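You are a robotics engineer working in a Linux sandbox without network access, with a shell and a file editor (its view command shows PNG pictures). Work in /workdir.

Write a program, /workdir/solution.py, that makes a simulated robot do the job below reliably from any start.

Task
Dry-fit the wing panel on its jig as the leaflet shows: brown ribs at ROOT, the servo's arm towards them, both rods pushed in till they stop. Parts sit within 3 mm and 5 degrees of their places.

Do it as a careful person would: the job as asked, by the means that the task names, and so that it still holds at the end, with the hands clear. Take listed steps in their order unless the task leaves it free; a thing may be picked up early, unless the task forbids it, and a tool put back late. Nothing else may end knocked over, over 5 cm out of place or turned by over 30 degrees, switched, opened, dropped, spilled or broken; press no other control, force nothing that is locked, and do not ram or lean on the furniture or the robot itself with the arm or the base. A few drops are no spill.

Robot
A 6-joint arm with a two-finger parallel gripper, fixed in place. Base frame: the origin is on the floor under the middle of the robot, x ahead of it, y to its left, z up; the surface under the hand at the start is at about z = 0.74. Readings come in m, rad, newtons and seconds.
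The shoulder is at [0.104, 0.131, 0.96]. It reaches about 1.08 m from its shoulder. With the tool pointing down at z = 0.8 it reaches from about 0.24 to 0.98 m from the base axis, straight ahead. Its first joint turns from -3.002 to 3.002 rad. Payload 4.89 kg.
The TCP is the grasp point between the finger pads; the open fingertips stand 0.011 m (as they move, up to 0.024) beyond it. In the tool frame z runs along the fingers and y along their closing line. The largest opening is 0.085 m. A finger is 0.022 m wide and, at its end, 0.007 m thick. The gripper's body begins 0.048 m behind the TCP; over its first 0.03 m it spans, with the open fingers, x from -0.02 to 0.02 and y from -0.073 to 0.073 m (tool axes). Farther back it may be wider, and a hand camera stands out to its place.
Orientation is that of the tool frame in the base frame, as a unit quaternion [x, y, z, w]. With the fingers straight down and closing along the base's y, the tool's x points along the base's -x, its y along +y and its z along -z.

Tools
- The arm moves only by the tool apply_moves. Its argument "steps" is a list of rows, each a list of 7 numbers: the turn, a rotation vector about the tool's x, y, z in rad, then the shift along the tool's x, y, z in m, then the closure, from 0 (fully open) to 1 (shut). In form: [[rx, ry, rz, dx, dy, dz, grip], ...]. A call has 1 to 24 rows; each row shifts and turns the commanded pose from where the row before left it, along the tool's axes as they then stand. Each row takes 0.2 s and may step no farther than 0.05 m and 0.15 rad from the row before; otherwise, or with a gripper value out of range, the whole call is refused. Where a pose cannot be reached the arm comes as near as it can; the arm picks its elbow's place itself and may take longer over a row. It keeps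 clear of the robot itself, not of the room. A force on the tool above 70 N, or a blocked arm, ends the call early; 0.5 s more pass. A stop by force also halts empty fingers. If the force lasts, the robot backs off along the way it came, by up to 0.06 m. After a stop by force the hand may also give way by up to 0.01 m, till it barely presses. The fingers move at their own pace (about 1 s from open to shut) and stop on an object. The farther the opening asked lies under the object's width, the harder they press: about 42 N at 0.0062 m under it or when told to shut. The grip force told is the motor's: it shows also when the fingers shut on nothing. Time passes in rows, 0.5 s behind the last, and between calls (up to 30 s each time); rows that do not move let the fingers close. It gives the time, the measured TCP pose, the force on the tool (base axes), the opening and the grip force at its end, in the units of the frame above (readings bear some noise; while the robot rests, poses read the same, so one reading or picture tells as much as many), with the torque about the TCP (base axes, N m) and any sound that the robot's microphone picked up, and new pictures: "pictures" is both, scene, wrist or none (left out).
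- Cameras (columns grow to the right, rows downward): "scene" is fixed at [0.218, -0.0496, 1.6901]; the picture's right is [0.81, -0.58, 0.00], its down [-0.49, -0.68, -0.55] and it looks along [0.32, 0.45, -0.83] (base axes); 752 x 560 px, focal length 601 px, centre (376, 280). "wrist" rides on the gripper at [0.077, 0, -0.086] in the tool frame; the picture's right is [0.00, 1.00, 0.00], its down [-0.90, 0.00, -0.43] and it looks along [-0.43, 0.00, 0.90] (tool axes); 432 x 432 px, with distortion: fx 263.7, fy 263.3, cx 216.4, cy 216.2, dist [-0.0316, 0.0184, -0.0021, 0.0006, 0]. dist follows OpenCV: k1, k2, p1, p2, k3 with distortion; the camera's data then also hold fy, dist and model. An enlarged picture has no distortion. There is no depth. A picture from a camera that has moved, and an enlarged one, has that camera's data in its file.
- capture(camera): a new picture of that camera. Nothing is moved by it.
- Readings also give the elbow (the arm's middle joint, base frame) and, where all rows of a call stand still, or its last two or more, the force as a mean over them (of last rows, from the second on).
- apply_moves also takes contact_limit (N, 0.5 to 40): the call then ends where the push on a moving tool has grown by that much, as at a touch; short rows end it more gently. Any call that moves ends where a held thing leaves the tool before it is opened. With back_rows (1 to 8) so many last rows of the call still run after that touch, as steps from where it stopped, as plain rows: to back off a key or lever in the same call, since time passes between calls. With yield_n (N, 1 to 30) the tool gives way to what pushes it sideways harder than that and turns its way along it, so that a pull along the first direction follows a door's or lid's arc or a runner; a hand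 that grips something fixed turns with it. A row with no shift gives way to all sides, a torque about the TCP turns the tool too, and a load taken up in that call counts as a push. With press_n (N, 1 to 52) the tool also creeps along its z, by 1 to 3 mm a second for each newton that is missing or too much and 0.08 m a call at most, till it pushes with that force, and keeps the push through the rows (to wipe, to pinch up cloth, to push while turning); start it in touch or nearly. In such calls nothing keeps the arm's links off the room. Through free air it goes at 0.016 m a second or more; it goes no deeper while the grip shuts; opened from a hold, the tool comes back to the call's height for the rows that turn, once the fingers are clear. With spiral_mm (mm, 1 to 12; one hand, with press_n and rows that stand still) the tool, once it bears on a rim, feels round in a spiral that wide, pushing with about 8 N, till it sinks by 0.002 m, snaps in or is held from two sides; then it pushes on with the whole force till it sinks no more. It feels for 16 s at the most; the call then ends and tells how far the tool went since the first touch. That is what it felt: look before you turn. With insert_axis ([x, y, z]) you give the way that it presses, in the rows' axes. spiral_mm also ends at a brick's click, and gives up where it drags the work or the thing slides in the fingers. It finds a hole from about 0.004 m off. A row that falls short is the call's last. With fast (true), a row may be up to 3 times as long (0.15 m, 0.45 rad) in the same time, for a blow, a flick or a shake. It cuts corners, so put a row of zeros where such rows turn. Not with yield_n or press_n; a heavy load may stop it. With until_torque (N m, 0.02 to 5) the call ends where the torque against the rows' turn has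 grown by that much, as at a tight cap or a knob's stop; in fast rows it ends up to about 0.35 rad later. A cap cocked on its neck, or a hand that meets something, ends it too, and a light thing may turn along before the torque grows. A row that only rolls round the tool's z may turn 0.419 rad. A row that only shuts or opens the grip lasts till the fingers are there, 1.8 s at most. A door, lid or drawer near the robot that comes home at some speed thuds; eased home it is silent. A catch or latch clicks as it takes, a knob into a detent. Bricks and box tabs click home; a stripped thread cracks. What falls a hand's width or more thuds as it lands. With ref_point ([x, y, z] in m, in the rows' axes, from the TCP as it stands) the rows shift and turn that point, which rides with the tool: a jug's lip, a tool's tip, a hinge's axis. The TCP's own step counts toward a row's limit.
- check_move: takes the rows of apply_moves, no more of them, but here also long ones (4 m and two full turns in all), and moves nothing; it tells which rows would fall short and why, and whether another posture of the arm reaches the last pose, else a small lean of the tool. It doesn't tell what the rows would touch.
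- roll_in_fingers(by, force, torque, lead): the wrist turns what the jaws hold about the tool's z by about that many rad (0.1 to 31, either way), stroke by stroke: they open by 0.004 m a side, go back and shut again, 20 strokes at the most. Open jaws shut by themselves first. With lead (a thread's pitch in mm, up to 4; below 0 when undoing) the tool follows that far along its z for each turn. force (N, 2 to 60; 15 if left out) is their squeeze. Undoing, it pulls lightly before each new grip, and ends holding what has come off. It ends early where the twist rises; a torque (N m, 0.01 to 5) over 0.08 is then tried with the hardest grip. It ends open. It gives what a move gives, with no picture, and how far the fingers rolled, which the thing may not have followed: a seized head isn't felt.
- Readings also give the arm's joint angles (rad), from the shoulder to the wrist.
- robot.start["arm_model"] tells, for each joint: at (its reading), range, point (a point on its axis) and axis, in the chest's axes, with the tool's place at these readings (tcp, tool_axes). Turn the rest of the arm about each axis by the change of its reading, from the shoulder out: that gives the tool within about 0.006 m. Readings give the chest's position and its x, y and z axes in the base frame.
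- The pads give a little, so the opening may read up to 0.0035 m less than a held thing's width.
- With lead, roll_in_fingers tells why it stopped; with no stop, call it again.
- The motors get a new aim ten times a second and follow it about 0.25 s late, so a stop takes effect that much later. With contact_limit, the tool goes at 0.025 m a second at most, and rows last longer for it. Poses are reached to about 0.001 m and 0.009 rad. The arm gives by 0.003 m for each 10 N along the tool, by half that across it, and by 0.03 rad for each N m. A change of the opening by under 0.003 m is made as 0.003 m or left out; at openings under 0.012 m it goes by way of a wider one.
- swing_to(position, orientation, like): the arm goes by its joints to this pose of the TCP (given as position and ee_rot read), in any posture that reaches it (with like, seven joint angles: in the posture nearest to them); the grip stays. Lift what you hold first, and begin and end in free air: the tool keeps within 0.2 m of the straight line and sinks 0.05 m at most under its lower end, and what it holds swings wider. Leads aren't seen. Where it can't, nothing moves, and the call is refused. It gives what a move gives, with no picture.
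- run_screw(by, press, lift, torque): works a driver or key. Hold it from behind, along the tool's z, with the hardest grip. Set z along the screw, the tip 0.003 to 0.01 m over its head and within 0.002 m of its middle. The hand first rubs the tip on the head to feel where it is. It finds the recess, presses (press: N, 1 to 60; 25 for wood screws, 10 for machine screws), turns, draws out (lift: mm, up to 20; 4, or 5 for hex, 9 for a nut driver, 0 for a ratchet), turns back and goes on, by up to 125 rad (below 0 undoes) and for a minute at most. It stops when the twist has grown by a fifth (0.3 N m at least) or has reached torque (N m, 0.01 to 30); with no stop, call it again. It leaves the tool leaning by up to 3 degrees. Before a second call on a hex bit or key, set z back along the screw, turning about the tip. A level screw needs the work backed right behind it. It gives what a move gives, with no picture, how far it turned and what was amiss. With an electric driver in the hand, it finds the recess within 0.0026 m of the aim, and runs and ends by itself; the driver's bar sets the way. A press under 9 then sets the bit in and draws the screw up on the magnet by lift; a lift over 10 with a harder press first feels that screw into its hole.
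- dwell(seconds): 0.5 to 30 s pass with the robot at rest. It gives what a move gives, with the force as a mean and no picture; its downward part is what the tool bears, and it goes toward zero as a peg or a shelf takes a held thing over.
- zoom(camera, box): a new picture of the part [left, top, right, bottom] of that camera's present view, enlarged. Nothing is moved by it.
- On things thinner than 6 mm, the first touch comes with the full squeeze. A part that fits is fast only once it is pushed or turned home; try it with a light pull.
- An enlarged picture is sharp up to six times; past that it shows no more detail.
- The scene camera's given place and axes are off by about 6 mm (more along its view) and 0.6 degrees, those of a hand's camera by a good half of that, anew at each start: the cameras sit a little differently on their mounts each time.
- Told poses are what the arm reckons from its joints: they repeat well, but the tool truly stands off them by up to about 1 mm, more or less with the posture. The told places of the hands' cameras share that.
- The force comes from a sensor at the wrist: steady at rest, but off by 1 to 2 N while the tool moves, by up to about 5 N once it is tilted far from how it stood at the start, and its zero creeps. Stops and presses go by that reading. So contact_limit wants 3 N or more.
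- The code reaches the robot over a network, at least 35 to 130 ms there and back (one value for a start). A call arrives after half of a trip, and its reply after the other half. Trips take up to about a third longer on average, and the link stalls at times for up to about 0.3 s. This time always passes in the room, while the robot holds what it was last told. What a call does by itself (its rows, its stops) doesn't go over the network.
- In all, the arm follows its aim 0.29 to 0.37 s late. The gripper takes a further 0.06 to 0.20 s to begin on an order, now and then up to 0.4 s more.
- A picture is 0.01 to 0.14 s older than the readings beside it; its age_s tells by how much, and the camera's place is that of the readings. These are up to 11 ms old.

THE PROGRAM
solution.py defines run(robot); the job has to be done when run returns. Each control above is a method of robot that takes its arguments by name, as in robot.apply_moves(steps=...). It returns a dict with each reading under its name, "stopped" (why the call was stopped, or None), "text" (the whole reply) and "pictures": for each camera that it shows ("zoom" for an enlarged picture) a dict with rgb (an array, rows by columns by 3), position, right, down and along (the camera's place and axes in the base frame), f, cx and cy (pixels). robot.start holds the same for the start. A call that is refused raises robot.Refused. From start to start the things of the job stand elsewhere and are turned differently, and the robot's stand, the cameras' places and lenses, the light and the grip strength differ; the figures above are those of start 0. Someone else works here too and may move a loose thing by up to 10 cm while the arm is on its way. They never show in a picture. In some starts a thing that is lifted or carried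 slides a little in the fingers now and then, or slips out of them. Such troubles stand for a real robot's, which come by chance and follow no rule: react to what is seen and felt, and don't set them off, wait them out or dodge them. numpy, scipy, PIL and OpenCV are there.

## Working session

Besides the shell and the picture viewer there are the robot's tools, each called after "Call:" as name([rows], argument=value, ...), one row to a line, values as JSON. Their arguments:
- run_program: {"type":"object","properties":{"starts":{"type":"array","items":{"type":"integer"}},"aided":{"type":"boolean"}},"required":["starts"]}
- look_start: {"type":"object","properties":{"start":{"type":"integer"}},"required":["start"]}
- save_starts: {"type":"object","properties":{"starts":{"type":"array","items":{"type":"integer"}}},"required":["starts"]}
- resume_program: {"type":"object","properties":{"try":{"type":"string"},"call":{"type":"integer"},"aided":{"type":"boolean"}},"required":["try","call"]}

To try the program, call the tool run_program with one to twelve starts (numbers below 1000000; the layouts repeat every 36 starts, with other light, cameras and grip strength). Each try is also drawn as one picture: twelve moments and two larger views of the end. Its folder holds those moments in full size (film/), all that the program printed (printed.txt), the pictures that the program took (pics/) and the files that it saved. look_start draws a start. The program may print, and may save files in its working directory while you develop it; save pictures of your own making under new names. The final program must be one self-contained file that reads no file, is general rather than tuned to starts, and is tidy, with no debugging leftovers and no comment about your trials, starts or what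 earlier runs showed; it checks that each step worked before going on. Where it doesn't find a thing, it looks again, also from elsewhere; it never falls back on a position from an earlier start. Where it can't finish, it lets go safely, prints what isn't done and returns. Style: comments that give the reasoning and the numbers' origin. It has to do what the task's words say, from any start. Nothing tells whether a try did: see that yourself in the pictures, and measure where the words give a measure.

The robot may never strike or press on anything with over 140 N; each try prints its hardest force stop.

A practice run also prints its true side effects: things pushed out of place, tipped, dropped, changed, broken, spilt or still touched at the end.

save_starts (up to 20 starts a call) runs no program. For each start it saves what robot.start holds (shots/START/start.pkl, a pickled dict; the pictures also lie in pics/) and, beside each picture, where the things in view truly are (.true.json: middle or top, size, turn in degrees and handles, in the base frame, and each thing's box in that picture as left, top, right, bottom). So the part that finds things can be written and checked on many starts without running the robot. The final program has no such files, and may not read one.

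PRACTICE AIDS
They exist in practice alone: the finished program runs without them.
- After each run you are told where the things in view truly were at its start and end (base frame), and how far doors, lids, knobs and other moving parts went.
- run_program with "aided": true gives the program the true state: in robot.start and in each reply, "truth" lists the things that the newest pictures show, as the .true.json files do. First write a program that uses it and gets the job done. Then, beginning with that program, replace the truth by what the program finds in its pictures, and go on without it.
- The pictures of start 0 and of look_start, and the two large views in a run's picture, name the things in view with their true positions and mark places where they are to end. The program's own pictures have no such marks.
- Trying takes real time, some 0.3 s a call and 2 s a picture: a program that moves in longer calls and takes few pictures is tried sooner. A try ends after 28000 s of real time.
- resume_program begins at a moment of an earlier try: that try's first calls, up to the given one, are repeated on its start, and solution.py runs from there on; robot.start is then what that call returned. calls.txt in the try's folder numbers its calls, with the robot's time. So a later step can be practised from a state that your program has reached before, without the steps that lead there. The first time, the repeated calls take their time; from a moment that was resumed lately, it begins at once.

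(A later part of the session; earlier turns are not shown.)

```bash
cd /workdir; cat src/70_job.py
```

```text
# ---------------------------------------------------------------------------------------------
# The job
# ---------------------------------------------------------------------------------------------

ROD_START = 96      # a rod's nose stands 8 mm before the first rib when it is this far out
ROD_LEFT = 27       # the fingers stand 4 mm before the jig's end stops when it is this far out
SHUT = 1.5          # the thinnest part reads as 4 mm between the fingers, and nothing as under 1 mm


class Job:
    def __init__(self, robot):
        self.hand = Hand(robot)
        self.bench = Bench(self.hand)
        self.steps = [(kind, place) for kind in make_kit() for place in kind.places]
        self.part = self.grip = None    # what the hand holds, and how
        self.held = None                # that part's pose in the tool's axes, as last seen
        self.last = None                # the part last worked on
        self.in_doubt = False           # whether fitted parts may have been upset
        self.missed = set()             # the kinds for which a search has been in vain
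        self.mishaps = set()

    # Taking and carrying ---------------------------------------------------------------------

    def take(self, part, grip):
        """Grips and lifts the part. Returns whether it lies between the pads as planned."""
        hand, bench, kind = self.hand, self.bench, part.kind
        debug("plan", to_vector(part.squared @ grip.approach @ inverse(DOWN)) * [1, 1, 1, 57, 57, 57], grip.cost, grip.opening, grip.width)
        hand.open_to(grip.opening)
        # A last look from just above, in case someone has moved it meanwhile.
        bench.go(shift(z=45) @ part.squared @ grip.approach, bench.table + 110)
        match = best_match(kind, [part.pose], [hand.picture()], (0.5, 0.7, 0.4, 1, 0.2, 0.3),
                           bench.around(part))
        debug("hover", to_vector(inverse(part.pose) @ match.pose) * [1, 1, 1, 57, 57, 57])
        if match.edges < 0.4 * part.edges and match.colour < 0.6 * part.colour:
            raise self.snag(part, part.squared @ grip.approach,
                            f"the {kind.name} is no longer where it was")
        part.pose = match.pose
        pose = part.squared @ grip.approach
        over = part.corners[:, 2].max() + 10 + fingertip(grip.opening) - pose[2, 3]
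        # The force reading is off by 2 N on the move, so 4 N is the lightest touch that tells.
        stop = (hand.move(shift(z=min(over, 45)) @ pose, stride=5, contact_limit=5)
                or hand.move(pose, stride=1.5, contact_limit=4))
        if stop and hand.pose[2, 3] > pose[2, 3] + 1.5:
            raise self.snag(part, pose, f"the fingers met something on the way to the {kind.name}")
        if hand.force[2] > 3:
            hand.move(shift(z=1) @ hand.aim)
        picture = hand.picture()
        hand.open_to(0)
        debug("grip", stop and "stop", hand.gap, grip.width, hand.reading["grip_force"], hand.force, (picture.hand - pose)[:3, 3])
        # The pads centre the part and square it up; its length, height and slope stay as they were.
        off = to_vector(inverse(pose) @ picture.hand)
        if hand.gap < SHUT:
            hand.open_to(grip.opening)
            part.snags += 1             # this counts twice
            raise self.snag(part, pose, f"the fingers shut on nothing at the {kind.name}")
        self.part, self.grip = part, grip
        self.held = inverse(grip.tool @ from_vector(off * (1, 0, 1, 0, 1, 0)))
        as_planned, grip.width = abs(hand.gap - grip.width) < 3, hand.gap
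        if hand.move(shift(z=20) @ hand.aim, stride=3, contact_limit=10):
            self.check_hold()
            self.let_go()
            raise self.snag(part, pose, f"the {kind.name} is stuck")
        part.snags, part.bumps = 0, []
        return as_planned

    def snag(self, part, pose, what):
        """Notes that the part could not be taken at this pose of the tool."""
        part.snags += 1
        part.bumps.append(fingertips(pose, self.hand.gap))
        return Mishap(what)

    def check_hold(self):
        """Makes sure by the opening, which the pads' give blurs by 3 mm, that the part is held."""
        hand, part = self.hand, self.part
        part.pose = hand.pose @ self.held
        if hand.gap < SHUT:
            part.edges, self.part, self.in_doubt = 0, None, True
            raise Mishap(f"the {part.kind.name} is not between the fingers")
        if abs(hand.gap - self.grip.width) > 3:
            self.grip.width, self.in_doubt = hand.gap, True
            raise Mishap(f"the {part.kind.name} has turned between the fingers")

    def carry_to(self, pose):
        """Takes the held part to the pose, 12 mm over the highest thing near its way."""
        hand, bench, solid = self.hand, self.bench, self.part.kind.solid
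        tools = (hand.aim, pose @ inverse(self.held))
        load = carry(self.held, solid.points[::3])
        moving = np.vstack([load, hand.gripper(hand.gap).points])
        hanging = max(-(moving @ tool[2, :3]).min() for tool in tools)
        ends = np.array([(*tool[:2, 3], bench.table) for tool in tools])
        near = bench.bodies(ends, but=self.part, margin=np.linalg.norm(load, axis=1).max() + 25)
        # The cradle and the tray's post are lower than a spar on the jig.
        tops = [carry(at, body.extremes)[:, 2].max() for body, at in near]
        top = max([bench.jig[2, 3] + 14, *tops])
        try:
            bench.go(tools[1], top + 12 + hanging, load)
        finally:
            self.check_hold()

    def sight(self, slides=(), margin=1):
        """Measures how the part sits in the fingers. It may have slid down by one of the slides
        (mm), if that explains the picture better by the margin (a factor)."""
        hand, kind = self.hand, self.part.kind
        self.check_hold()
        # This square shows the part from the fingers to 100 mm before them.
        picture = hand.enlarged((216, 170), 220)
        pose = picture.hand @ self.held
        match = best_match(kind, [pose], [picture], (0.6, 0.2, 0.3, 0.3, 0.3, 0.2))
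        slid = [best_match(kind, [shift(z=-slide) @ pose], [picture], (1, 0.2, 1.2, 0.5, 1, 0.2))
                for slide in slides]
        best = max([match, *slid], key=lambda one: one.edges * (margin if one is match else 1))
        debug("held", to_vector(inverse(pose) @ best.pose) * [1, 1, 1, 57, 57, 57], match.edges, *[m.edges for m in slid])
        debug_truth(hand, Part(kind, pose), best)
        if best is not match: debug("SLID", (best.pose - pose)[2, 3])
        self.held = inverse(picture.hand) @ best.pose

    def offsets(self, goal):
        """How the held part stands off the goal (a pose in the jig's axes): the move in the base
        frame that would take it there, and how far its corners are off along the jig's axes."""
        bench, part = self.bench, self.part
        self.check_hold()
        picture = self.hand.picture()
        part.pose = picture.hand @ self.held
        # The arm's reckoning is off by up to 1 mm, so the jig is fitted anew in the same picture.
        fitted = bench.bodies(carry(bench.jig, JIG.extremes))
        jig, _ = fit_jig(bench.jig, [picture], (0.25, 0.04), fitted)
        misses = carry(inverse(jig), part.corners) - carry(goal, part.kind.solid.extremes)
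        debug("   jig", to_vector(inverse(bench.jig) @ jig)[:3], _, "miss", misses.mean(0), np.ptp(misses, axis=0) / 2)
        return jig @ goal @ inverse(part.pose), misses

    def line_up(self, goal, leeway, retreat):
        """Brings the held part to within leeway of the goal, all in the jig's axes. The arm ignores
        shifts under 1 mm and turns under half a degree, so it retreats and comes back. Each turn
        lands up to 0.3 degrees off, so the tool isn't turned again once its heading is good."""
        hand, retreat = self.hand, shift(*self.bench.jig[:3, :3] @ retreat)
        for attempt in range(8):
            if np.linalg.norm(hand.force) > 8:                  # tilted, the sensor is off by 5 N
                hand.move(shift(z=15) @ hand.aim, stride=3, contact_limit=10)
                self.in_doubt = True
                raise Mishap(f"something is in the way of the {self.part.kind.name}")
            correction, misses = self.offsets(goal)
            allowed = np.multiply(leeway, 1 + attempt / 8)
            if (np.abs(misses) < allowed).all():
                return
            target = blend(hand.aim, correction @ hand.aim, 1 if attempt == 0 else 0.7)
            away = retreat @ target @ turn("z", 1.5)
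            if (np.ptp(misses, axis=0) < 1.3 * allowed).all():
                share = 0.9 if np.abs(misses.mean(0)).max() > 1 else 0.6
                target = shift(*-share * self.bench.jig[:3, :3] @ misses.mean(0)) @ hand.aim
                away = retreat @ target
            hand.move(away, target, stride=6)

    def let_go(self):
        """Opens just enough, and rises straight up until the fingertips clear the tallest part."""
        hand = self.hand
        self.part.pose = hand.pose @ self.held
        hand.open_to(self.grip.release)
        self.part = None
        hand.move(shift(z=45) @ hand.aim, stride=8)

    # Laying a part ready ---------------------------------------------------------------------

    def parking(self, lies):
        """A pose on bare table for the held part, in the first lie that the hand can give it."""
        hand, bench, kind = self.hand, self.bench, self.part.kind
        grounds = list(itertools.islice(bench.free_spots(self.part), 6))
        ways = (0, 180) if kind.solid.size[0] > 70 else (0, 90, 180, 270)
        for lie, ground in itertools.product(lies, grounds):
            tools = []
            for way in ways:
                tool = kind.laid(ground @ turn("z", way), [lie])[0] @ inverse(self.held)
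                rise = bench.table + 0.5 - carry(tool, hand.gripper(hand.gap).points)[:, 2].min()
                tool = shift(z=max(rise, 0)) @ tool
                # Leant back by over 45 degrees, the wrist would come down on the table's edge.
                if (rise < 9 and reachable(tool) and tool[:3, 2] @ bench.jig[:3, 0] < 0.7
                        and np.isfinite(crowding(bench, self.part, tool, hand.gap))):
                    tools.append(tool)
            if tools:
                return min(tools, key=lambda tool: abs(posture(tool)[1])) @ self.held
        raise Mishap(f"there is no bare table on which to lay the {kind.name}")

    def park(self, *lies):
        """Lowers the held part onto bare table until it, or the fingertips, touch. Failing the
        lies, it goes down as it hangs under a hand that points straight down."""
        hanging = Part(self.part.kind, DOWN @ self.held)
        askew = frame((inverse(hanging.bearing) @ hanging.pose)[:3, :3])
        self.carry_to(shift(z=22) @ self.parking([*lies, hanging.lie, askew]))
        self.hand.move(shift(z=-34) @ self.hand.aim, stride=1.5, contact_limit=4)
        self.check_hold()

    def stand_up(self):
        """Rights a thin part that is held flat, by its edges. The hand tips up until the part
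        stands on its foot on the lower pad and leans by 24 degrees: more than it takes to topple
        a spar (16), and less than it takes to slide. The fingers open a little, it falls towards
        the palm, and they shut on its faces."""
        hand, bench, solid = self.hand, self.bench, self.part.kind.solid
        # The hand tips towards the robot, in front of the jig. Its wrist then hangs 180 mm
        # under the TCP, and has to clear the wing.
        spot = carry(bench.jig, (-150, 0, 250))
        outward = shift(*spot) @ turn("z", np.degrees(np.arctan2(spot[1], spot[0])))
        rolled = DOWN @ turn("z", -90 if self.held[1, 2] > 0 else 90)
        self.carry_to(outward @ rolled @ self.held)
        stop = hand.move(outward @ turn("y", 114) @ rolled)
        if not stop:
            hand.open_to(self.grip.width + 4)
            hand.open_to(0)
        debug("topple", stop, hand.gap)
        toppled = hand.gap < solid.size[1] + 2
        if toppled:
            station = carry(inverse(self.held), (0, 0, 0))[0]
            foot = shift(z=fingertip(solid.size[1]) - 3.2)
            way = turn("z", 180 * (self.held[0, 0] > 0))
            self.held = foot @ way @ inverse(DOWN) @ shift(-station)
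        self.grip.width = hand.gap
        hand.move(outward @ rolled)
        self.check_hold()
        self.park()
        if toppled:
            # Its foot is 3 mm inside the fingertips: it drops that far, and is squared up again.
            hand.open_to(self.grip.release)
            hand.open_to(0)

    def press_along(self, start, way, then=np.zeros(3)):
        """Feels down for a touch near the start, and goes along the way, pressing with 4 N. Then it
        goes a little farther without pressing, and rises. Returns the way that it went pressing."""
        hand = self.hand
        self.bench.go(shift(z=15) @ start, self.bench.table + 110)
        if not hand.move(shift(z=-4) @ start, stride=1, contact_limit=3):
            raise Mishap("the fingertips found nothing to press on")
        debug("touch", (hand.pose - start)[2, 3], hand.force)
        touch = hand.aim
        stride = max(0.9, np.linalg.norm(way) / 20)             # it has to fit into one call
        hand.move(touch, shift(*way) @ touch, stride=stride, press_n=4, contact_limit=12)
        debug("pressed", hand.reading["stopped"], hand.force, (hand.pose - touch)[:3, 3])
        end = hand.aim = hand.pose
        hand.move(shift(*then) @ end, shift(*then + (0, 0, 45)) @ end, stride=8)
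        return (end - touch)[:3, 3] * (1, 1, 0)

    def roll_over(self, part):
        """Tips a long part that lies on the table onto its next side. An edge strip is too wide to
        topple between the fingers, and a hand that turned it would have one finger under it. So
        one pad presses on its top, near the edge, and draws that forward until the part falls
        over. Returns whether there was room for that."""
        hand, bench, solid = self.hand, self.bench, part.kind.solid
        # In these axes it has to roll towards +y. Upside down, its high back has to come first.
        lying = inverse(part.ground) @ part.pose
        forward = lying[1, 2] < 0 if lying[2, 2] > -0.5 else lying[1, 1] > 0
        ground = part.ground @ turn("z", 0 if forward else 180)
        ground[2, 3] = bench.table
        section = carry(inverse(ground) @ part.pose, solid.corners)[:, 1:]
        section[:, 1] -= section[:, 1].min()
        top = section[:, 1].max()
        # The pad's edge is rounded: it bears 2 mm farther out than its face.
        edge, gap = section[section[:, 1] > top - 2.8, 0].max() - 5.5, 45
        tips = ground @ shift(0, edge - gap / 2, top)
        start = min([tips @ turn("z", way) @ DOWN @ shift(z=-fingertip(gap)) for way in (0, 180)],
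                    key=lambda pose: abs(posture(pose)[1]))
        ahead = ground[:3, 1]
< truncated lines 259-343 >
...              for degrees in range(-60, 61, 6)]
            return sorted(lies, key=lambda lie: -lie[2, 2])

        def surcharge(grip):
            if small:       # let go within 50 degrees of upright, it falls on its foot
                best = pitched(inverse(grip.tool))[0]
                return max(np.degrees(np.arccos(min(best[2, 2], 1))) - 50, 0) / 2
            return 50 * (flat and not grip.balanced)

        grip = choose_grip(self.bench, part, surcharge=surcharge)
        if grip is None:
            self.make_room(part)
            return
        lie = part.lie
        if not self.take(part, grip):
            self.park()
        elif flat and grip.balanced:
            self.stand_up()
        else:
            self.park(*pitched(self.held) if small else [lie])
        self.let_go()

    # Fitting ---------------------------------------------------------------------------------

    def height_over(self, place):
        """How high the held part's highest corner stands over its place."""
        return self.offsets(place)[1][:, 2].max()

    def press_in(self, place):
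        """Lowers the held part until it touches, and works it past a rim. Returns how high it
        then stands over its place."""
        hand, kind = self.hand, self.part.kind
        hand.move(shift(z=-kind.entry - 7) @ hand.aim, stride=1, contact_limit=4)
        left = self.height_over(place)
        debug("down", 0, left)
        if not 1.8 < left < kind.entry + 1:
            return left
        # The slots' bevels need some 8 N to push the arm aside. A strip that stands on a rim is
        # mostly askew, which no spiral mends.
        if kind.solid.size[0] < 300:
            debug("SPIRAL")
            hand.feel_down(2, 10)
        else:
            hand.move(shift(z=-left - 6) @ hand.aim, stride=1, contact_limit=10)
        return self.height_over(place)

    def set_down(self, place):
        """Lowers the held part into its place. Where it lands on a rim, it is lifted and tried
        again a little to one side."""
        hand, bench, kind = self.hand, self.bench, self.part.kind
        over = shift(z=kind.entry + 2.5) @ place
        # Under this height it stands between its guides, and can be let go and looked at.
        guided = min(0.55 * kind.entry, 4.5)
        self.carry_to(bench.jig @ shift(z=8) @ over)
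        self.sight((4, 8, 12), 1.12)    # a fit finds a part from 2 mm off, hence steps of 4
        # Each landing on a rim also tips it a little in the fingers, so the tries are few.
        for along, across in ((0, 0), (0.3, 0), (0, 0.5), (0, -0.5)):
            # Slots and guides leave 0.25 to 0.4 mm of play a side; their bevels take up the rest.
            self.line_up(over @ shift(along, across), (0.35, 0.35, 1.5), (2, -2, 5))
            start = hand.aim
            left = self.press_in(place)
            if left > guided:
                # It may be home all the same, and hang lower in the fingers than was thought.
                self.sight([left] if left < 12 else [], 1.03)
                left = self.height_over(place)
            debug("down", 0, left)
            if left < guided:
                self.part.let_in = True
                self.let_go()
                return
            hand.move(shift(z=(start - hand.aim)[2, 3]) @ hand.aim, stride=5)
        self.in_doubt = True
        raise Mishap(f"the {kind.name} will not go into its place")

    def thread(self, place):
        """Threads the held rod through the brown ribs as far as the fingers can follow."""
        hand, bench, part = self.hand, self.bench, self.part
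        forward, before = bench.jig[:3, 1], shift(y=-ROD_START) @ place
        self.carry_to(bench.jig @ shift(z=8) @ before)
        self.sight()
        # A rod's height in the fingers is the least sure, so most of the tries vary that.
        for x, z in ((0, 0), (0, -0.8), (0, 0.8), (0, -1.8), (1, 0), (-1, 0), (0, 2), (0, -2.8)):
            self.line_up(shift(x, 0, z) @ before, (0.45, 1.5, 0.6), (2, -5, 2))
            start = hand.aim
            hand.move(shift(*(ROD_START - ROD_LEFT) * forward) @ start, stride=1.5, contact_limit=5)
            gone = (hand.pose - start)[:3, 3] @ forward
            debug("thread", (hand.reading["stopped"] or "")[:40], hand.force, gone)
            self.offsets(place)
            if carry(inverse(bench.jig), part.middle)[1] > place[1, 3] - ROD_LEFT - 8:
                self.let_go()
                return
            hand.move(shift(*-gone * forward) @ hand.aim, stride=4)
        self.in_doubt = True
        raise Mishap(f"the {part.kind.name} will not go through the holes")

    def shortfall(self, part, place):
        """How far the part lies short of its place, on the way from ROOT to TIP."""
        seen = carry(inverse(self.bench.jig), part.middle)
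        return (carry(place, part.kind.solid.middle) - seen)[1]

    def push_home(self, part, place):
        """Pushes the part's tail with the side of the shut fingers: a rod until it stops, and a
        top spar just to its place, since it would tilt the tip plate."""
        hand, bench, kind = self.hand, self.bench, part.kind
        forward, left = bench.jig[:3, 1], self.shortfall(part, place)
        x, y, z = carry(place, kind.solid.middle)
        # The fingers are 22 mm wide, and start 8 mm behind the tail. Behind a top spar they
        # have to stay over the slotted spar.
        home = y - kind.solid.size[0] / 2 - 11
        tips = bench.jig @ shift(x, home - left - 8, z - (5 if kind.rod else 2))
        behind = min([tips @ turn("z", way) @ DOWN @ shift(z=-fingertip(0)) for way in (-90, 90)],
                     key=lambda pose: abs(posture(pose)[1] - posture(hand.aim)[1]))
        hand.open_to(0)
        bench.go(shift(z=20) @ behind, behind[2, 3] + 60)
        if hand.move(behind, stride=2, contact_limit=4):
            raise Mishap(f"the fingers met something behind the {kind.name}")
        way = 8 + left + 5 * kind.rod                           # a rod is aimed past its stop
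        stop = hand.move(shift(*way * forward) @ behind, stride=1, contact_limit=5)
        debug("push", stop and stop[:40], hand.force, carry(inverse(bench.jig), hand.pose[:3, 3]))
        short = home - carry(inverse(bench.jig), hand.pose[:3, 3])[1]
        part.pose = bench.jig @ shift(y=-short) @ place
        part.let_in = bool(stop) and abs(short) < 3
        back = shift(*-8 * forward) @ hand.aim
        hand.move(back, shift(z=45) @ back, stride=10)

    def misfit(self, part, place):
        """How far the part's ends are off their places along the jig's axes, at most."""
        kind = part.kind
        pose = inverse(self.bench.jig) @ part.pose
        ends = kind.solid.middle + np.outer((-0.5, 0.5), (kind.solid.size[0], 0, 0))
        if not kind.rod and pose[2, 2] < np.cos(np.radians(8)):
            return np.full(3, np.inf)
        return min((np.abs(carry(pose, way) - carry(place, ends)).max(0)
                    for way in [ends, ends[::-1]][:1 + kind.symmetric]), key=max)

    def seated(self, part, place):
        """Whether the part is in its place. The task allows 3 mm, of which some is kept for the
        error of the look. A rod's nose is hidden and white hardly shows on the jig, so such parts
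        must also have been felt to go home."""
        if part.kind.rod:
            return part.let_in and (self.misfit(part, place) < (2.5, 5, 3)).all()
        # Nothing but friction holds a top spar lengthwise.
        if part.kind.name == "top spar" and self.shortfall(part, place) > 1.3:
            return False
        return (part.let_in or not part.kind.white) and self.misfit(part, place).max() < 2.2

    def advance(self, part, place):
        """Takes the next step that brings the part to its place."""
        bench, kind = self.bench, part.kind
        misfit = self.misfit(part, place)
        if (kind.rod and (misfit < (3, 60, 4)).all() or kind.name == "top spar"
                and (misfit < (2.2, 20, 2.2)).all() and self.shortfall(part, place) > 0):
            self.push_home(part, place)
            return
        places = [place, place @ turn("z", 180)] if kind.symmetric else [place]
        goals = [bench.jig @ shift(y=-ROD_LEFT * kind.rod) @ way for way in places]
        # Which way round a white part lies shows for sure only on the table.
        ready = part.upright and (bench.off_jig(part, 0) or not kind.white)
        grip = choose_grip(bench, part, goals) if ready else None
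        if grip is None:
            self.lay_ready(part)
            return
        place = places[[goal is grip.goal for goal in goals].index(True)]
        if not self.take(part, grip):
            raise Mishap(f"the {kind.name} sits askew between the fingers")
        if kind.rod:
            self.thread(place)
            self.push_home(part, place)
        else:
            self.set_down(place)

    # The whole ---------------------------------------------------------------------------------

    def fetch(self, kind):
        """The handiest loose part of the kind, as a close look now shows it."""
        bench = self.bench
        loose = [part for part in bench.parts if part.kind is kind and part.place is None]
        # The one last handled comes first. What can't be taken time and again may be no part at
        # all, so another is looked for before that one gets its next turn.
        part = min(loose, default=None, key=lambda part: (
            part.snags // 4, part is not self.last, not part.upright,
            np.linalg.norm(part.middle - bench.jig[:3, 3])))
        if part is None:
            return bench.find(kind)
        if part.snags // 4 > part.searches:
            part.searches += 1
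            with contextlib.suppress(Lost):
                return bench.find(kind)
        if part.edges and bench.confirm(part):
            return part
        bench.parts.remove(part)
        # If it doesn't turn up now, it may when its like have been taken away.
        with contextlib.suppress(*[Lost] * (len(loose) > 1)):
            return bench.find(kind, part)
        return self.fetch(kind)

    def free_hand(self):
        """After a mishap: lays down what is held, and rises clear."""
        hand = self.hand
        with contextlib.suppress(Trouble):
            if self.part:
                self.check_hold()
                self.park(self.part.lie)
        if self.part:
            self.let_go()
        hand.move(shift(z=max(self.bench.table + 110 - hand.aim[2, 3], 0)) @ hand.aim, stride=15)

    def audit(self):
        """Looks again at the fitted parts, and for missing ones. Parts that a later part crosses
        are held by it."""
        bench = self.bench
        fitted = [part for _, place in self.steps for part in bench.parts if part.place is place]
        outlines = [carry(part.place, part.kind.solid.extremes)[:, :2] for part in fitted]
        for k, (part, outline) in enumerate(zip(fitted, outlines)):
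            low, high = outline.min(0) + 2, outline.max(0) - 2
            if not any((later.min(0) < high).all() and (later.max(0) > low).all()
                       for later in outlines[k + 1:]):
                if not (bench.confirm(part) and self.seated(part, part.place)):
                    debug("AUDIT", part.kind.name, self.misfit(part, part.place))
                    part.place = None
        for kind in self.missed:
            if sum(part.kind is kind for part in bench.parts) < len(kind.places):
                with contextlib.suppress(Lost):
                    bench.find(kind)
        self.in_doubt = False

    def left_to_do(self):
        """The kinds and places that are still to be fitted, in the leaflet's order."""
        return [(kind, place) for kind, place in self.steps
                if not any(part.place is place for part in self.bench.parts)]

    def work_on(self, kind, place):
        """Looks at a part, and either finds it in its place or takes the next step with it."""
        bench = self.bench
        try:
            part = self.last = self.fetch(kind)
        except Lost:
            if kind in self.missed:
                raise
            # It may lie under a fitted part that it has upset in its fall.
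            self.audit()
            self.missed.add(kind)
            self.in_doubt = True
            return
        debug("seen", self.hand.robot.n, carry(inverse(self.bench.jig), part.middle).round(1), "h%d tilt %d" % (heading(part.bearing), np.degrees(np.arccos(part.pose[2, 2]))), part.edges, part.colour, "mis %.1f" % self.misfit(part, place).max(), seen_truth(self.hand, part))
        debug_dump(self.bench)
        if self.seated(part, place):
            part.place = place
            return
        part.let_in = False
        # A mishap may have upset what was fitted before. That shows once the jig is clear.
        clear = bench.off_jig(part, 30)
        if clear and self.in_doubt:
            self.audit()
        elif not (clear and self.lay_aside(part, lambda other: not bench.off_jig(other, 0))):
            self.advance(part, place)

    def assemble(self):
        """Fits part after part until a last look finds nothing amiss."""
        tries = collections.Counter()
        while self.left_to_do() or self.in_doubt:
            kind, place = (self.left_to_do() or self.steps)[0]
            if not tries[id(place)]: debug("=====", kind.name, self.hand.robot.n)
            tries[id(place)] += 1
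            # Finding, righting and fitting a part that has fallen takes up to ten steps.
            if tries[id(place)] > 30:
                raise Trouble(f"the {kind.name} could not be fitted")
            try:
                if self.left_to_do():
                    self.work_on(kind, place)
                    self.in_doubt |= not self.left_to_do()
                else:
                    self.audit()
            except Mishap as mishap:
                if str(mishap) not in self.mishaps:
                    print(f"Trying again: {mishap}.")
                self.mishaps.add(str(mishap))
                debug("MISHAP", mishap)
                self.free_hand()

    def withdraw(self):
        """Leaves the hand open and well over everything."""
        hand = self.hand
        if self.bench.clutter:
            self.free_hand()
            with contextlib.suppress(Mishap):
                self.bench.hover(self.bench.jig @ shift(-60, 0, 250) @ DOWN)
        hand.open_to(FULL_GAP)


def run(robot):
    robot = Counting(robot)  # debug
    job = Job(robot)
    try:
        if not debug_resume(job):
            job.bench.find_jig()
            job.bench.survey([kind for kind, _ in job.steps])
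        job.assemble()
        print("The wing panel is dry-fitted.")
    except (Trouble, robot.Refused) as trouble:
        debug("TROUBLE", trouble)
        left = ", ".join(kind.name for kind, _ in job.left_to_do())
        print(f"Stopped: {trouble}. Not fitted: {left}.")
    job.withdraw()
    debug_end(job)
```

```bash
cd /workdir; cat src/00_head.py src/60_grip.py; cat dev/dbg.py | head -80; cat dev/build.sh; cat dev/t_inner.py
```

```text
"""Dry-fit the wing panel on its jig, in the order of the leaflet.

The leaflet's order is: slotted spars, edge strips, servo tray, servo, brown ribs, pale ribs, tip
plate, top spars, rods. There is no depth camera, so everything is measured by fitting solid models
to the edges in the wrist camera's pictures. The jig's printed lines give its pose and calibrate
that camera. After a survey of the bench, each part is looked at closely, laid ready if need be,
taken, measured in the fingers, lined up and lowered by feel. It counts as fitted only once a new
look shows it in its place; a part that was moved or has slipped is looked for and taken again.

Lengths are in mm and poses are 4 x 4 matrices; metres appear only at the robot's controls.
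"""
import collections
import contextlib
import functools
import itertools
from dataclasses import dataclass, field

import cv2
import numpy as np
from scipy.spatial.transform import Rotation


class Trouble(Exception):
    """The job can't go on; the message says what was seen or felt."""


class Lost(Trouble):
    """A part is nowhere to be seen."""


class Mishap(Trouble):
    """A step did not work out, but is worth another try."""


# ---------------------------------------------------------------------------------------------
# Poses
# ---------------------------------------------------------------------------------------------

def frame(axes=np.eye(3), origin=(0, 0, 0)):
    pose = np.eye(4)
    pose[:3, :3], pose[:3, 3] = axes, origin
    return pose


def shift(x=0.0, y=0.0, z=0.0):
    return frame(origin=(x, y, z))


def turn(axis, degrees):
    return frame(Rotation.from_euler(axis, degrees, degrees=True).as_matrix())


def inverse(pose):
    return frame(pose[:3, :3].T, -pose[:3, :3].T @ pose[:3, 3])


def carry(pose, points):
    """The points, given in the pose's own axes, in the axes that the pose is given in."""
    return np.asarray(points, float) @ pose[:3, :3].T + pose[:3, 3]


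def to_vector(pose):
    """A pose as six numbers: its shift (mm) and its rotation vector (rad)."""
    return np.r_[pose[:3, 3], Rotation.from_matrix(pose[:3, :3]).as_rotvec()]


def from_vector(vector):
    return frame(Rotation.from_rotvec(vector[3:]).as_matrix(), vector[:3])


def blend(start, end, share):
    return start @ from_vector(share * to_vector(inverse(start) @ end))


def heading(pose):
    """The direction of the pose's x axis seen from above, in degrees."""
    return np.degrees(np.arctan2(pose[1, 0], pose[0, 0]))


def unit(vectors):
    return vectors / np.maximum(np.linalg.norm(vectors, axis=-1, keepdims=True), 1e-9)


# The tool with its fingers straight down, closing along y, and the camera on the -x side.
DOWN = frame(np.diag([-1.0, 1.0, -1.0]))


# ---------------------------------------------------------------------------------------------
# Choosing a grip
# ---------------------------------------------------------------------------------------------

@dataclass
class Grip:
    tool: np.ndarray                # the tool's pose in the part's axes while it holds it
    approach: np.ndarray            # the same before the fingers close, when it may lean sideways
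    width: float
    cost: float
    balanced: bool                  # whether it is upright and over the part's centre of weight
    opening: float = None
    goal: np.ndarray = None

    @property
    def release(self):
        """The opening that lets the part go. Under 12 mm the fingers would open wider first."""
        return max(self.width + 5, 13)


def grips_on(part):
    """Every way to hold the part from above as it lies, the more natural the cheaper."""
    kind, solid = part.kind, part.kind.solid
    filling = solid.filling()
    # A small part also fits between the fingers lengthwise.
    for way in (0, 90) if solid.size[0] < 70 else (0,):
        bearing = inverse(part.squared) @ part.bearing @ turn("z", way)
        points = carry(inverse(bearing), np.vstack([solid.points, filling]))
        centre, origin = carry(inverse(bearing), [filling.mean(0), (0, 0, solid.middle[2])])[:, 0]
        for station in np.add(kind.stations, origin):
            between = points[np.abs(points[:, 0] - station) < 11]
            if len(between):
                # Held off its centre of weight, a part that slides in the fingers also tips.
                cost = abs(station - centre) / 12 + way / 45
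                yield from grips_at(part, bearing, station, between, cost)


def grips_at(part, bearing, station, between, cost):
    """The grips at one station along the bearing, where the pads face the points between."""
    bottom, top = between[:, 2].min(), between[:, 2].max()
    outer = np.abs(between[:, 1] - between[:, 1].mean()) > 0.3 * np.ptp(between[:, 1])
    rim = between[outer, 2].max(initial=bottom)
    if top > rim + 5:                   # an arm or a post may stand up between the fingers
        top = rim
    depths = part.kind.depths if part.upright else (min(top - bottom - 0.8, 20), (top - bottom) / 2)
    pitches = (0, -12, 12, -25, 25, -35, 35, -42, 42) + (-55, 55) * (not part.upright)
    # A thin part swings square to fingers that lean sideways; a wide one would stay askew.
    sides = (0, -5, 5, -9, 9) if np.ptp(between[:, 1]) < 8.5 else (0,)
    choices = itertools.product(enumerate(depths), (0, 180), pitches, sides)
    for (rank, depth), flip, pitch, side in choices:
        held = between[between[:, 2] > top - depth - 1, 1]
        if np.ptp(held) < min(part.kind.solid.size) / 2:    # just the servo's arm, or a post
            continue
        # On a part that lies flat, the depth is that of the fingertips' lower corners.
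        corner = 0 if part.upright else 11 * np.sin(np.radians(abs(pitch)))
        tips = bearing @ shift(station, (held.min() + held.max()) / 2, top - depth + corner)
        tool = turn("y", pitch) @ turn("z", flip) @ DOWN @ shift(z=-fingertip(np.ptp(held)))
        # The camera sees less of the part where it leans down towards it.
        tilt = abs(pitch) / (6 if (pitch < 0) == (flip == 0) else 10) + abs(side) / 2
        yield Grip(tips @ tool, tips @ turn("x", side) @ tool, np.ptp(held), cost + rank + tilt,
                   balanced=cost < 0.4 and not (tilt or rank))


def presses_on(part, gripper):
    """Poses at which the shut gripper's tips bear on the part's top, the most central first."""
    solid = part.kind.solid
    under_tips = box((-9, 0, 9), range(-6, 7, 2), np.arange(-30, 30, 0.5))
    stations = sorted(part.kind.stations, key=abs)[:9]
    for station, way in itertools.product(stations, (0, 180, 90, 270)):
        over = part.bearing @ shift(station) @ turn("z", way)
        inside = under_tips[solid.distance(carry(inverse(part.pose) @ over, under_tips)) < 0]
        if len(inside):
            pose = over @ shift(z=inside[:, 2].max()) @ DOWN @ shift(z=-fingertip(0))
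            # With the part 4 mm farther off, none of the gripper may be near it.
            points = carry(shift(z=4) @ inverse(pose) @ part.pose, solid.points)
            if gripper.clearance(points, 3) > 1.5:
                yield pose


def crowding(bench, part, pose, gap):
    """A cost for the gripper at this pose: infinite if it would touch the table, the jig, a part
    or something tall, and growing as it comes near them or goes into a rack."""
    gripper = bench.hand.gripper(gap)
    points, back = carry(pose, gripper.points), inverse(pose)
    if points[:, 2].min() < bench.table - 0.6 or bench.clutter.hits(points):
        return np.inf
    room, lowest = 3.0, points[points[:, 2] < pose[2, 3] + 50]
    for solid, place in [(JIG, bench.jig), *bench.bodies(lowest, but=part)]:
        room = min(solid.clearance(carry(inverse(place), points), room),
                   gripper.clearance(carry(back @ place, solid.points), room))
        if room < 0.4:
            return np.inf
    return 1.5 * (3 - room) + 0.4 * bench.clutter.rack_depth(points)


def fingertips(pose, gap):
    return carry(pose, [(0, side * (gap / 2 + 3.5), fingertip(gap)) for side in (-1, 1)])


def wariness(part, pose, gap):
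    """A cost for putting a finger where one stood when the part could not be taken."""
    tips = fingertips(pose, gap)[:, None]
    count = sum(np.linalg.norm(tips - bump, axis=2).min() < 25 for bump in part.bumps)
    return 4 * count if count < 3 else np.inf


def pinches(bench, part, pose, grip):
    """Whether the pads would shut on something else as well as the part."""
    others = np.vstack([carry(inverse(pose) @ place, solid.points)
                        for solid, place in bench.around(part)])
    between = (np.abs(others[:, :2]) < (11, grip.width / 2 + 6)).all(1)
    return (others[between, 2] < fingertip(grip.width)).any()


def choose_grip(bench, part, goals=(), surcharge=lambda grip: 0):
    """The cheapest grip that is clear and in reach both where the part lies and at one of the
    goals (poses of the part; none means anywhere). None if there is no such grip."""
    lying, grips, best = part.squared, list(grips_on(part)), None
    for grip in grips:
        grip.cost += surcharge(grip)
    for grip in sorted(grips, key=lambda grip: grip.cost):
        if grip.cost >= (best.cost if best else np.inf):
            break
        pose = lying @ grip.approach
        if not (reachable(pose) and reachable(shift(z=50) @ pose)):
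            continue
        if pinches(bench, part, lying @ grip.tool, grip):
            continue
        grip.cost += abs(posture(pose)[1]) / 200 + wariness(part, pose, grip.width + 12)
        wide = grip.width + 12          # 6 mm a side, if there is room for it
        cost, grip.opening = min((crowding(bench, part, pose, gap) + (wide - gap) / 4, gap)
                                 for gap in (wide, grip.release))
        if np.isfinite(cost) and goals:
            costs = [crowding(bench, part, tool, grip.release) + abs(posture(tool)[1]) / 200
                     if reachable(shift(z=70) @ tool) else np.inf
                     for tool in (goal @ grip.tool for goal in goals)]
            cost, grip.goal = cost + min(costs), goals[np.argmin(costs)]
        grip.cost += cost
        if grip.cost < (best.cost if best else np.inf):
            best = grip
    return best


import pickle,time,os,gzip
np.set_printoptions(precision=2,suppress=True,linewidth=200)
def debug(*a):
    with open('log.txt','a') as f: print(*[('%.2f'%x if isinstance(x,float) else x) for x in a],file=f)
class Counting:
    def __init__(s,r): s.r=r; s.n=s.used=0; s.limit=200 if r.start['time_s']>0 else 1700; s.truth=None; s.start=r.start; s.Refused=r.Refused
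    def __getattr__(s,k):
        f=getattr(s.r,k)
        def g(**a):
            s.n+=1; s.used+=1
            if s.used==s.limit: raise Trouble('call limit')
            r=f(**a)
            if r.get('truth') is not None and k in('capture','zoom'): s.truth=r['truth']
            if 'position' in r and k not in('capture','zoom'):
                with open('moves.txt','a') as o: print(s.n,k,len(a.get('steps',[])),{x:y for x,y in a.items() if x!='steps'},'t=%.1f'%r['time_s'],np.array(r['position'])*1000,'gap %.1f'%(1000*r['finger_gap']),'F',np.array(r['force']),'T',np.array(r['wrist_torque']),r['stopped'] or '',*[l for l in r['text'].split('\n') if 'sound' in l.lower()],file=o)
            return r
        return g
def seen_truth(hand,part):
    T=hand.robot.truth
    if not T: return ''
    T=T['things'] if isinstance(T,dict) else T
    T=[t for t in T if 'centre' in t]
    if not T: return ''
    t=min(T,key=lambda t:np.linalg.norm(np.array(t['centre'])*1000-part.middle))
    return 'TRUE %s %s yaw %s tilt %s'%(t['name'][:8],np.array(t['centre'])*1000-part.middle,t.get('yaw'),t.get('tilt'))
def dump(bench,name):
    h=bench.hand; r=h.robot; h.robot=None; rd=h.reading; h.reading={k:v for k,v in rd.items() if k!='pictures'}
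    pickle.dump(dict(jig=bench.jig,mount=h.mount_error,white=h.white,tt=h.table_tint,aim=h.aim,closure=h.closure,
        clutter=dict(bench.clutter.__dict__,heights=bench.clutter.heights.astype(np.int16)),
        parts=[(p.kind.name,p.pose,p.edges,p.colour,p.place,p.let_in) for p in bench.parts]),gzip.open(name,'wb',1))
    h.robot=r; h.reading=rd
def debug_plan(plan,c):
    cv2.imwrite('plan.png',np.hstack([np.clip(plan.rgb[...,::-1],0,255),np.dstack([np.clip(c.heights+40*c.racks,0,255),np.clip(c.heights,0,255),np.clip(c.heights+60*~c.bare,0,255)])]).astype(np.uint8))
def debug_truth(hand,*parts):
    T=hand.robot.truth
    if not T: return
    T=T['things'] if isinstance(T,dict) else T
    T=[t for t in T if 'centre' in t]
    if not T: return
    t=min(T,key=lambda t:np.linalg.norm(np.array(t['centre'])*1000-parts[0].middle))
    debug('truth',hand.robot.n,t['name'],*[(np.array(t['centre'])*1000-p.middle)@parts[0].pose[:3,:3] for p in parts],t.get('yaw'),t.get('tilt'))
def debug_held(hand,kind,pose):
    T=hand.robot.truth
    if not T: return
    T=T['things'] if isinstance(T,dict) else T
    T=[t for t in T if 'centre' in t]
    t=min(T,key=lambda t:np.linalg.norm(np.array(t['centre'])*1000-carry(pose,kind.solid.middle)))
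    with open('held.pk','ab') as f: pickle.dump((hand.robot.n,kind.name,pose,t),f)

def debug_dump(bench): dump(bench,'s%d.pkl'%bench.hand.robot.n)

def restore(job,name):
    d=pickle.load((gzip.open if open(name,'rb').read(1)==b'\x1f' else open)(name,'rb')); b=job.bench; h=job.hand; K=job.K={k.name:k for k,_ in job.steps}
    b.jig=d['jig']; h.mount_error=d['mount']; h.white=d['white']; h.table_tint=d['tt']; h.aim=d['aim']; h.closure=d['closure']
    b.clutter=Clutter.__new__(Clutter); b.clutter.__dict__=d['clutter']; b.clutter.__dict__.setdefault('wall',b.jig[0,3]+410)
    def place(k,p): return None if p is None else min(k.places,key=lambda q:np.linalg.norm((q-p)[:3,3]))
    b.parts=[Part(K[a[0]],*a[1:4],0.5,place(K[a[0]],a[4]),a[5] if len(a)>5 else a[4] is not None) for a in d['parts']]
def debug_resume(job):
    import glob,re,shutil
    robot=job.hand.robot; t=robot.start['time_s']
    if not t>0: return False
    best=None
    for d in sorted(glob.glob('/workdir/runs/*'))[::-1]:
        if not os.path.exists(d+'/moves.txt') or not os.path.exists(d+'/calls.txt'): continue
        for l in open(d+'/moves.txt'):
            m=re.search(r't=(\S+) \[(.*?)\]',l)
            if abs(float(m[1])-t)<3:
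                e=abs(float(m[1])-t)+np.abs(np.array(m[2].split(),float)-job.hand.pose[:3,3]).max()
                fs=[f for f in glob.glob(d+'/s*.pkl') if int(f.split('/s')[-1][:-4])<=int(l.split()[0])]
                if fs and (best is None or e<best[0]): best=(e,d,int(l.split()[0]),max(fs,key=lambda f:int(f.split('/s')[-1][:-4])))
    e,d,robot.n,name=best; restore(job,name); debug('resumed',e,name,robot.n)
    n=int(name.split('/s')[-1][:-4]); job.hand.aim=job.hand.pose; job.hand.closure=float(np.clip(1-job.hand.gap/85.2,0,1))
    m=re.search(r'seen %d \[(.*?)\]'%n,open(d+'/log.txt').read()); mid=carry(job.bench.jig,np.array(m[1].split(),float))
    job.last=min(job.bench.parts,key=lambda p:np.linalg.norm(p.middle-mid))
    if job.hand.gap<1.5:
        job.last.edges=0; job.in_doubt=True; job.last.pose=shift(*job.hand.pose[:3,3]-(0,0,45))@turn('z',heading(job.hand.pose)+180)@shift(*-job.last.kind.solid.middle)
    count=int(open('/workdir/dev/resume.txt').read().split()[0])
    if count: job.steps=job.steps[:len(job.steps)-len(job.left_to_do())+count]
    debug('=====','resumed'); return True
def debug_end(job):
#!/bin/bash
# build.sh [extra files...]: concatenates src/*.py (+ extras) into solution.py
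cd /workdir; cat src/[0-9]*.py "$@" > solution.py; python3 -m py_compile solution.py
def run(robot):
    import re
    h=Hand(robot)
    print('scene',robot.start['pictures']['scene']['position'])
    h.move(*h.way(shift(60)@turn('z',30)@shift(560,0,1080)@DOWN,1080))
    bs=list(range(-90,151,15)); print('    ',*['%4d'%b for b in bs])
    for z in (770,860,950,1020,1080,1160):
      out=[]
      for b in bs:
        poses=[shift(60)@turn('z',a)@shift(560,0,1080)@DOWN for a in np.linspace(30,b,4)[1:]]+[shift(60)@turn('z',b)@shift(r,0,z)@DOWN for r in range(560,190,-20)]
        t=robot.check_move(steps=h._rows(poses,1000,3))['text']
        m=re.search(r'\(row (\d+): (.{30})',t)
        out.append('%4s'%('-' if not m else str(560-20*(int(m[1])-4))+('' if 'body' in t[:t.find('short by')] else '*')))
      print('%4d'%z,*out)
```

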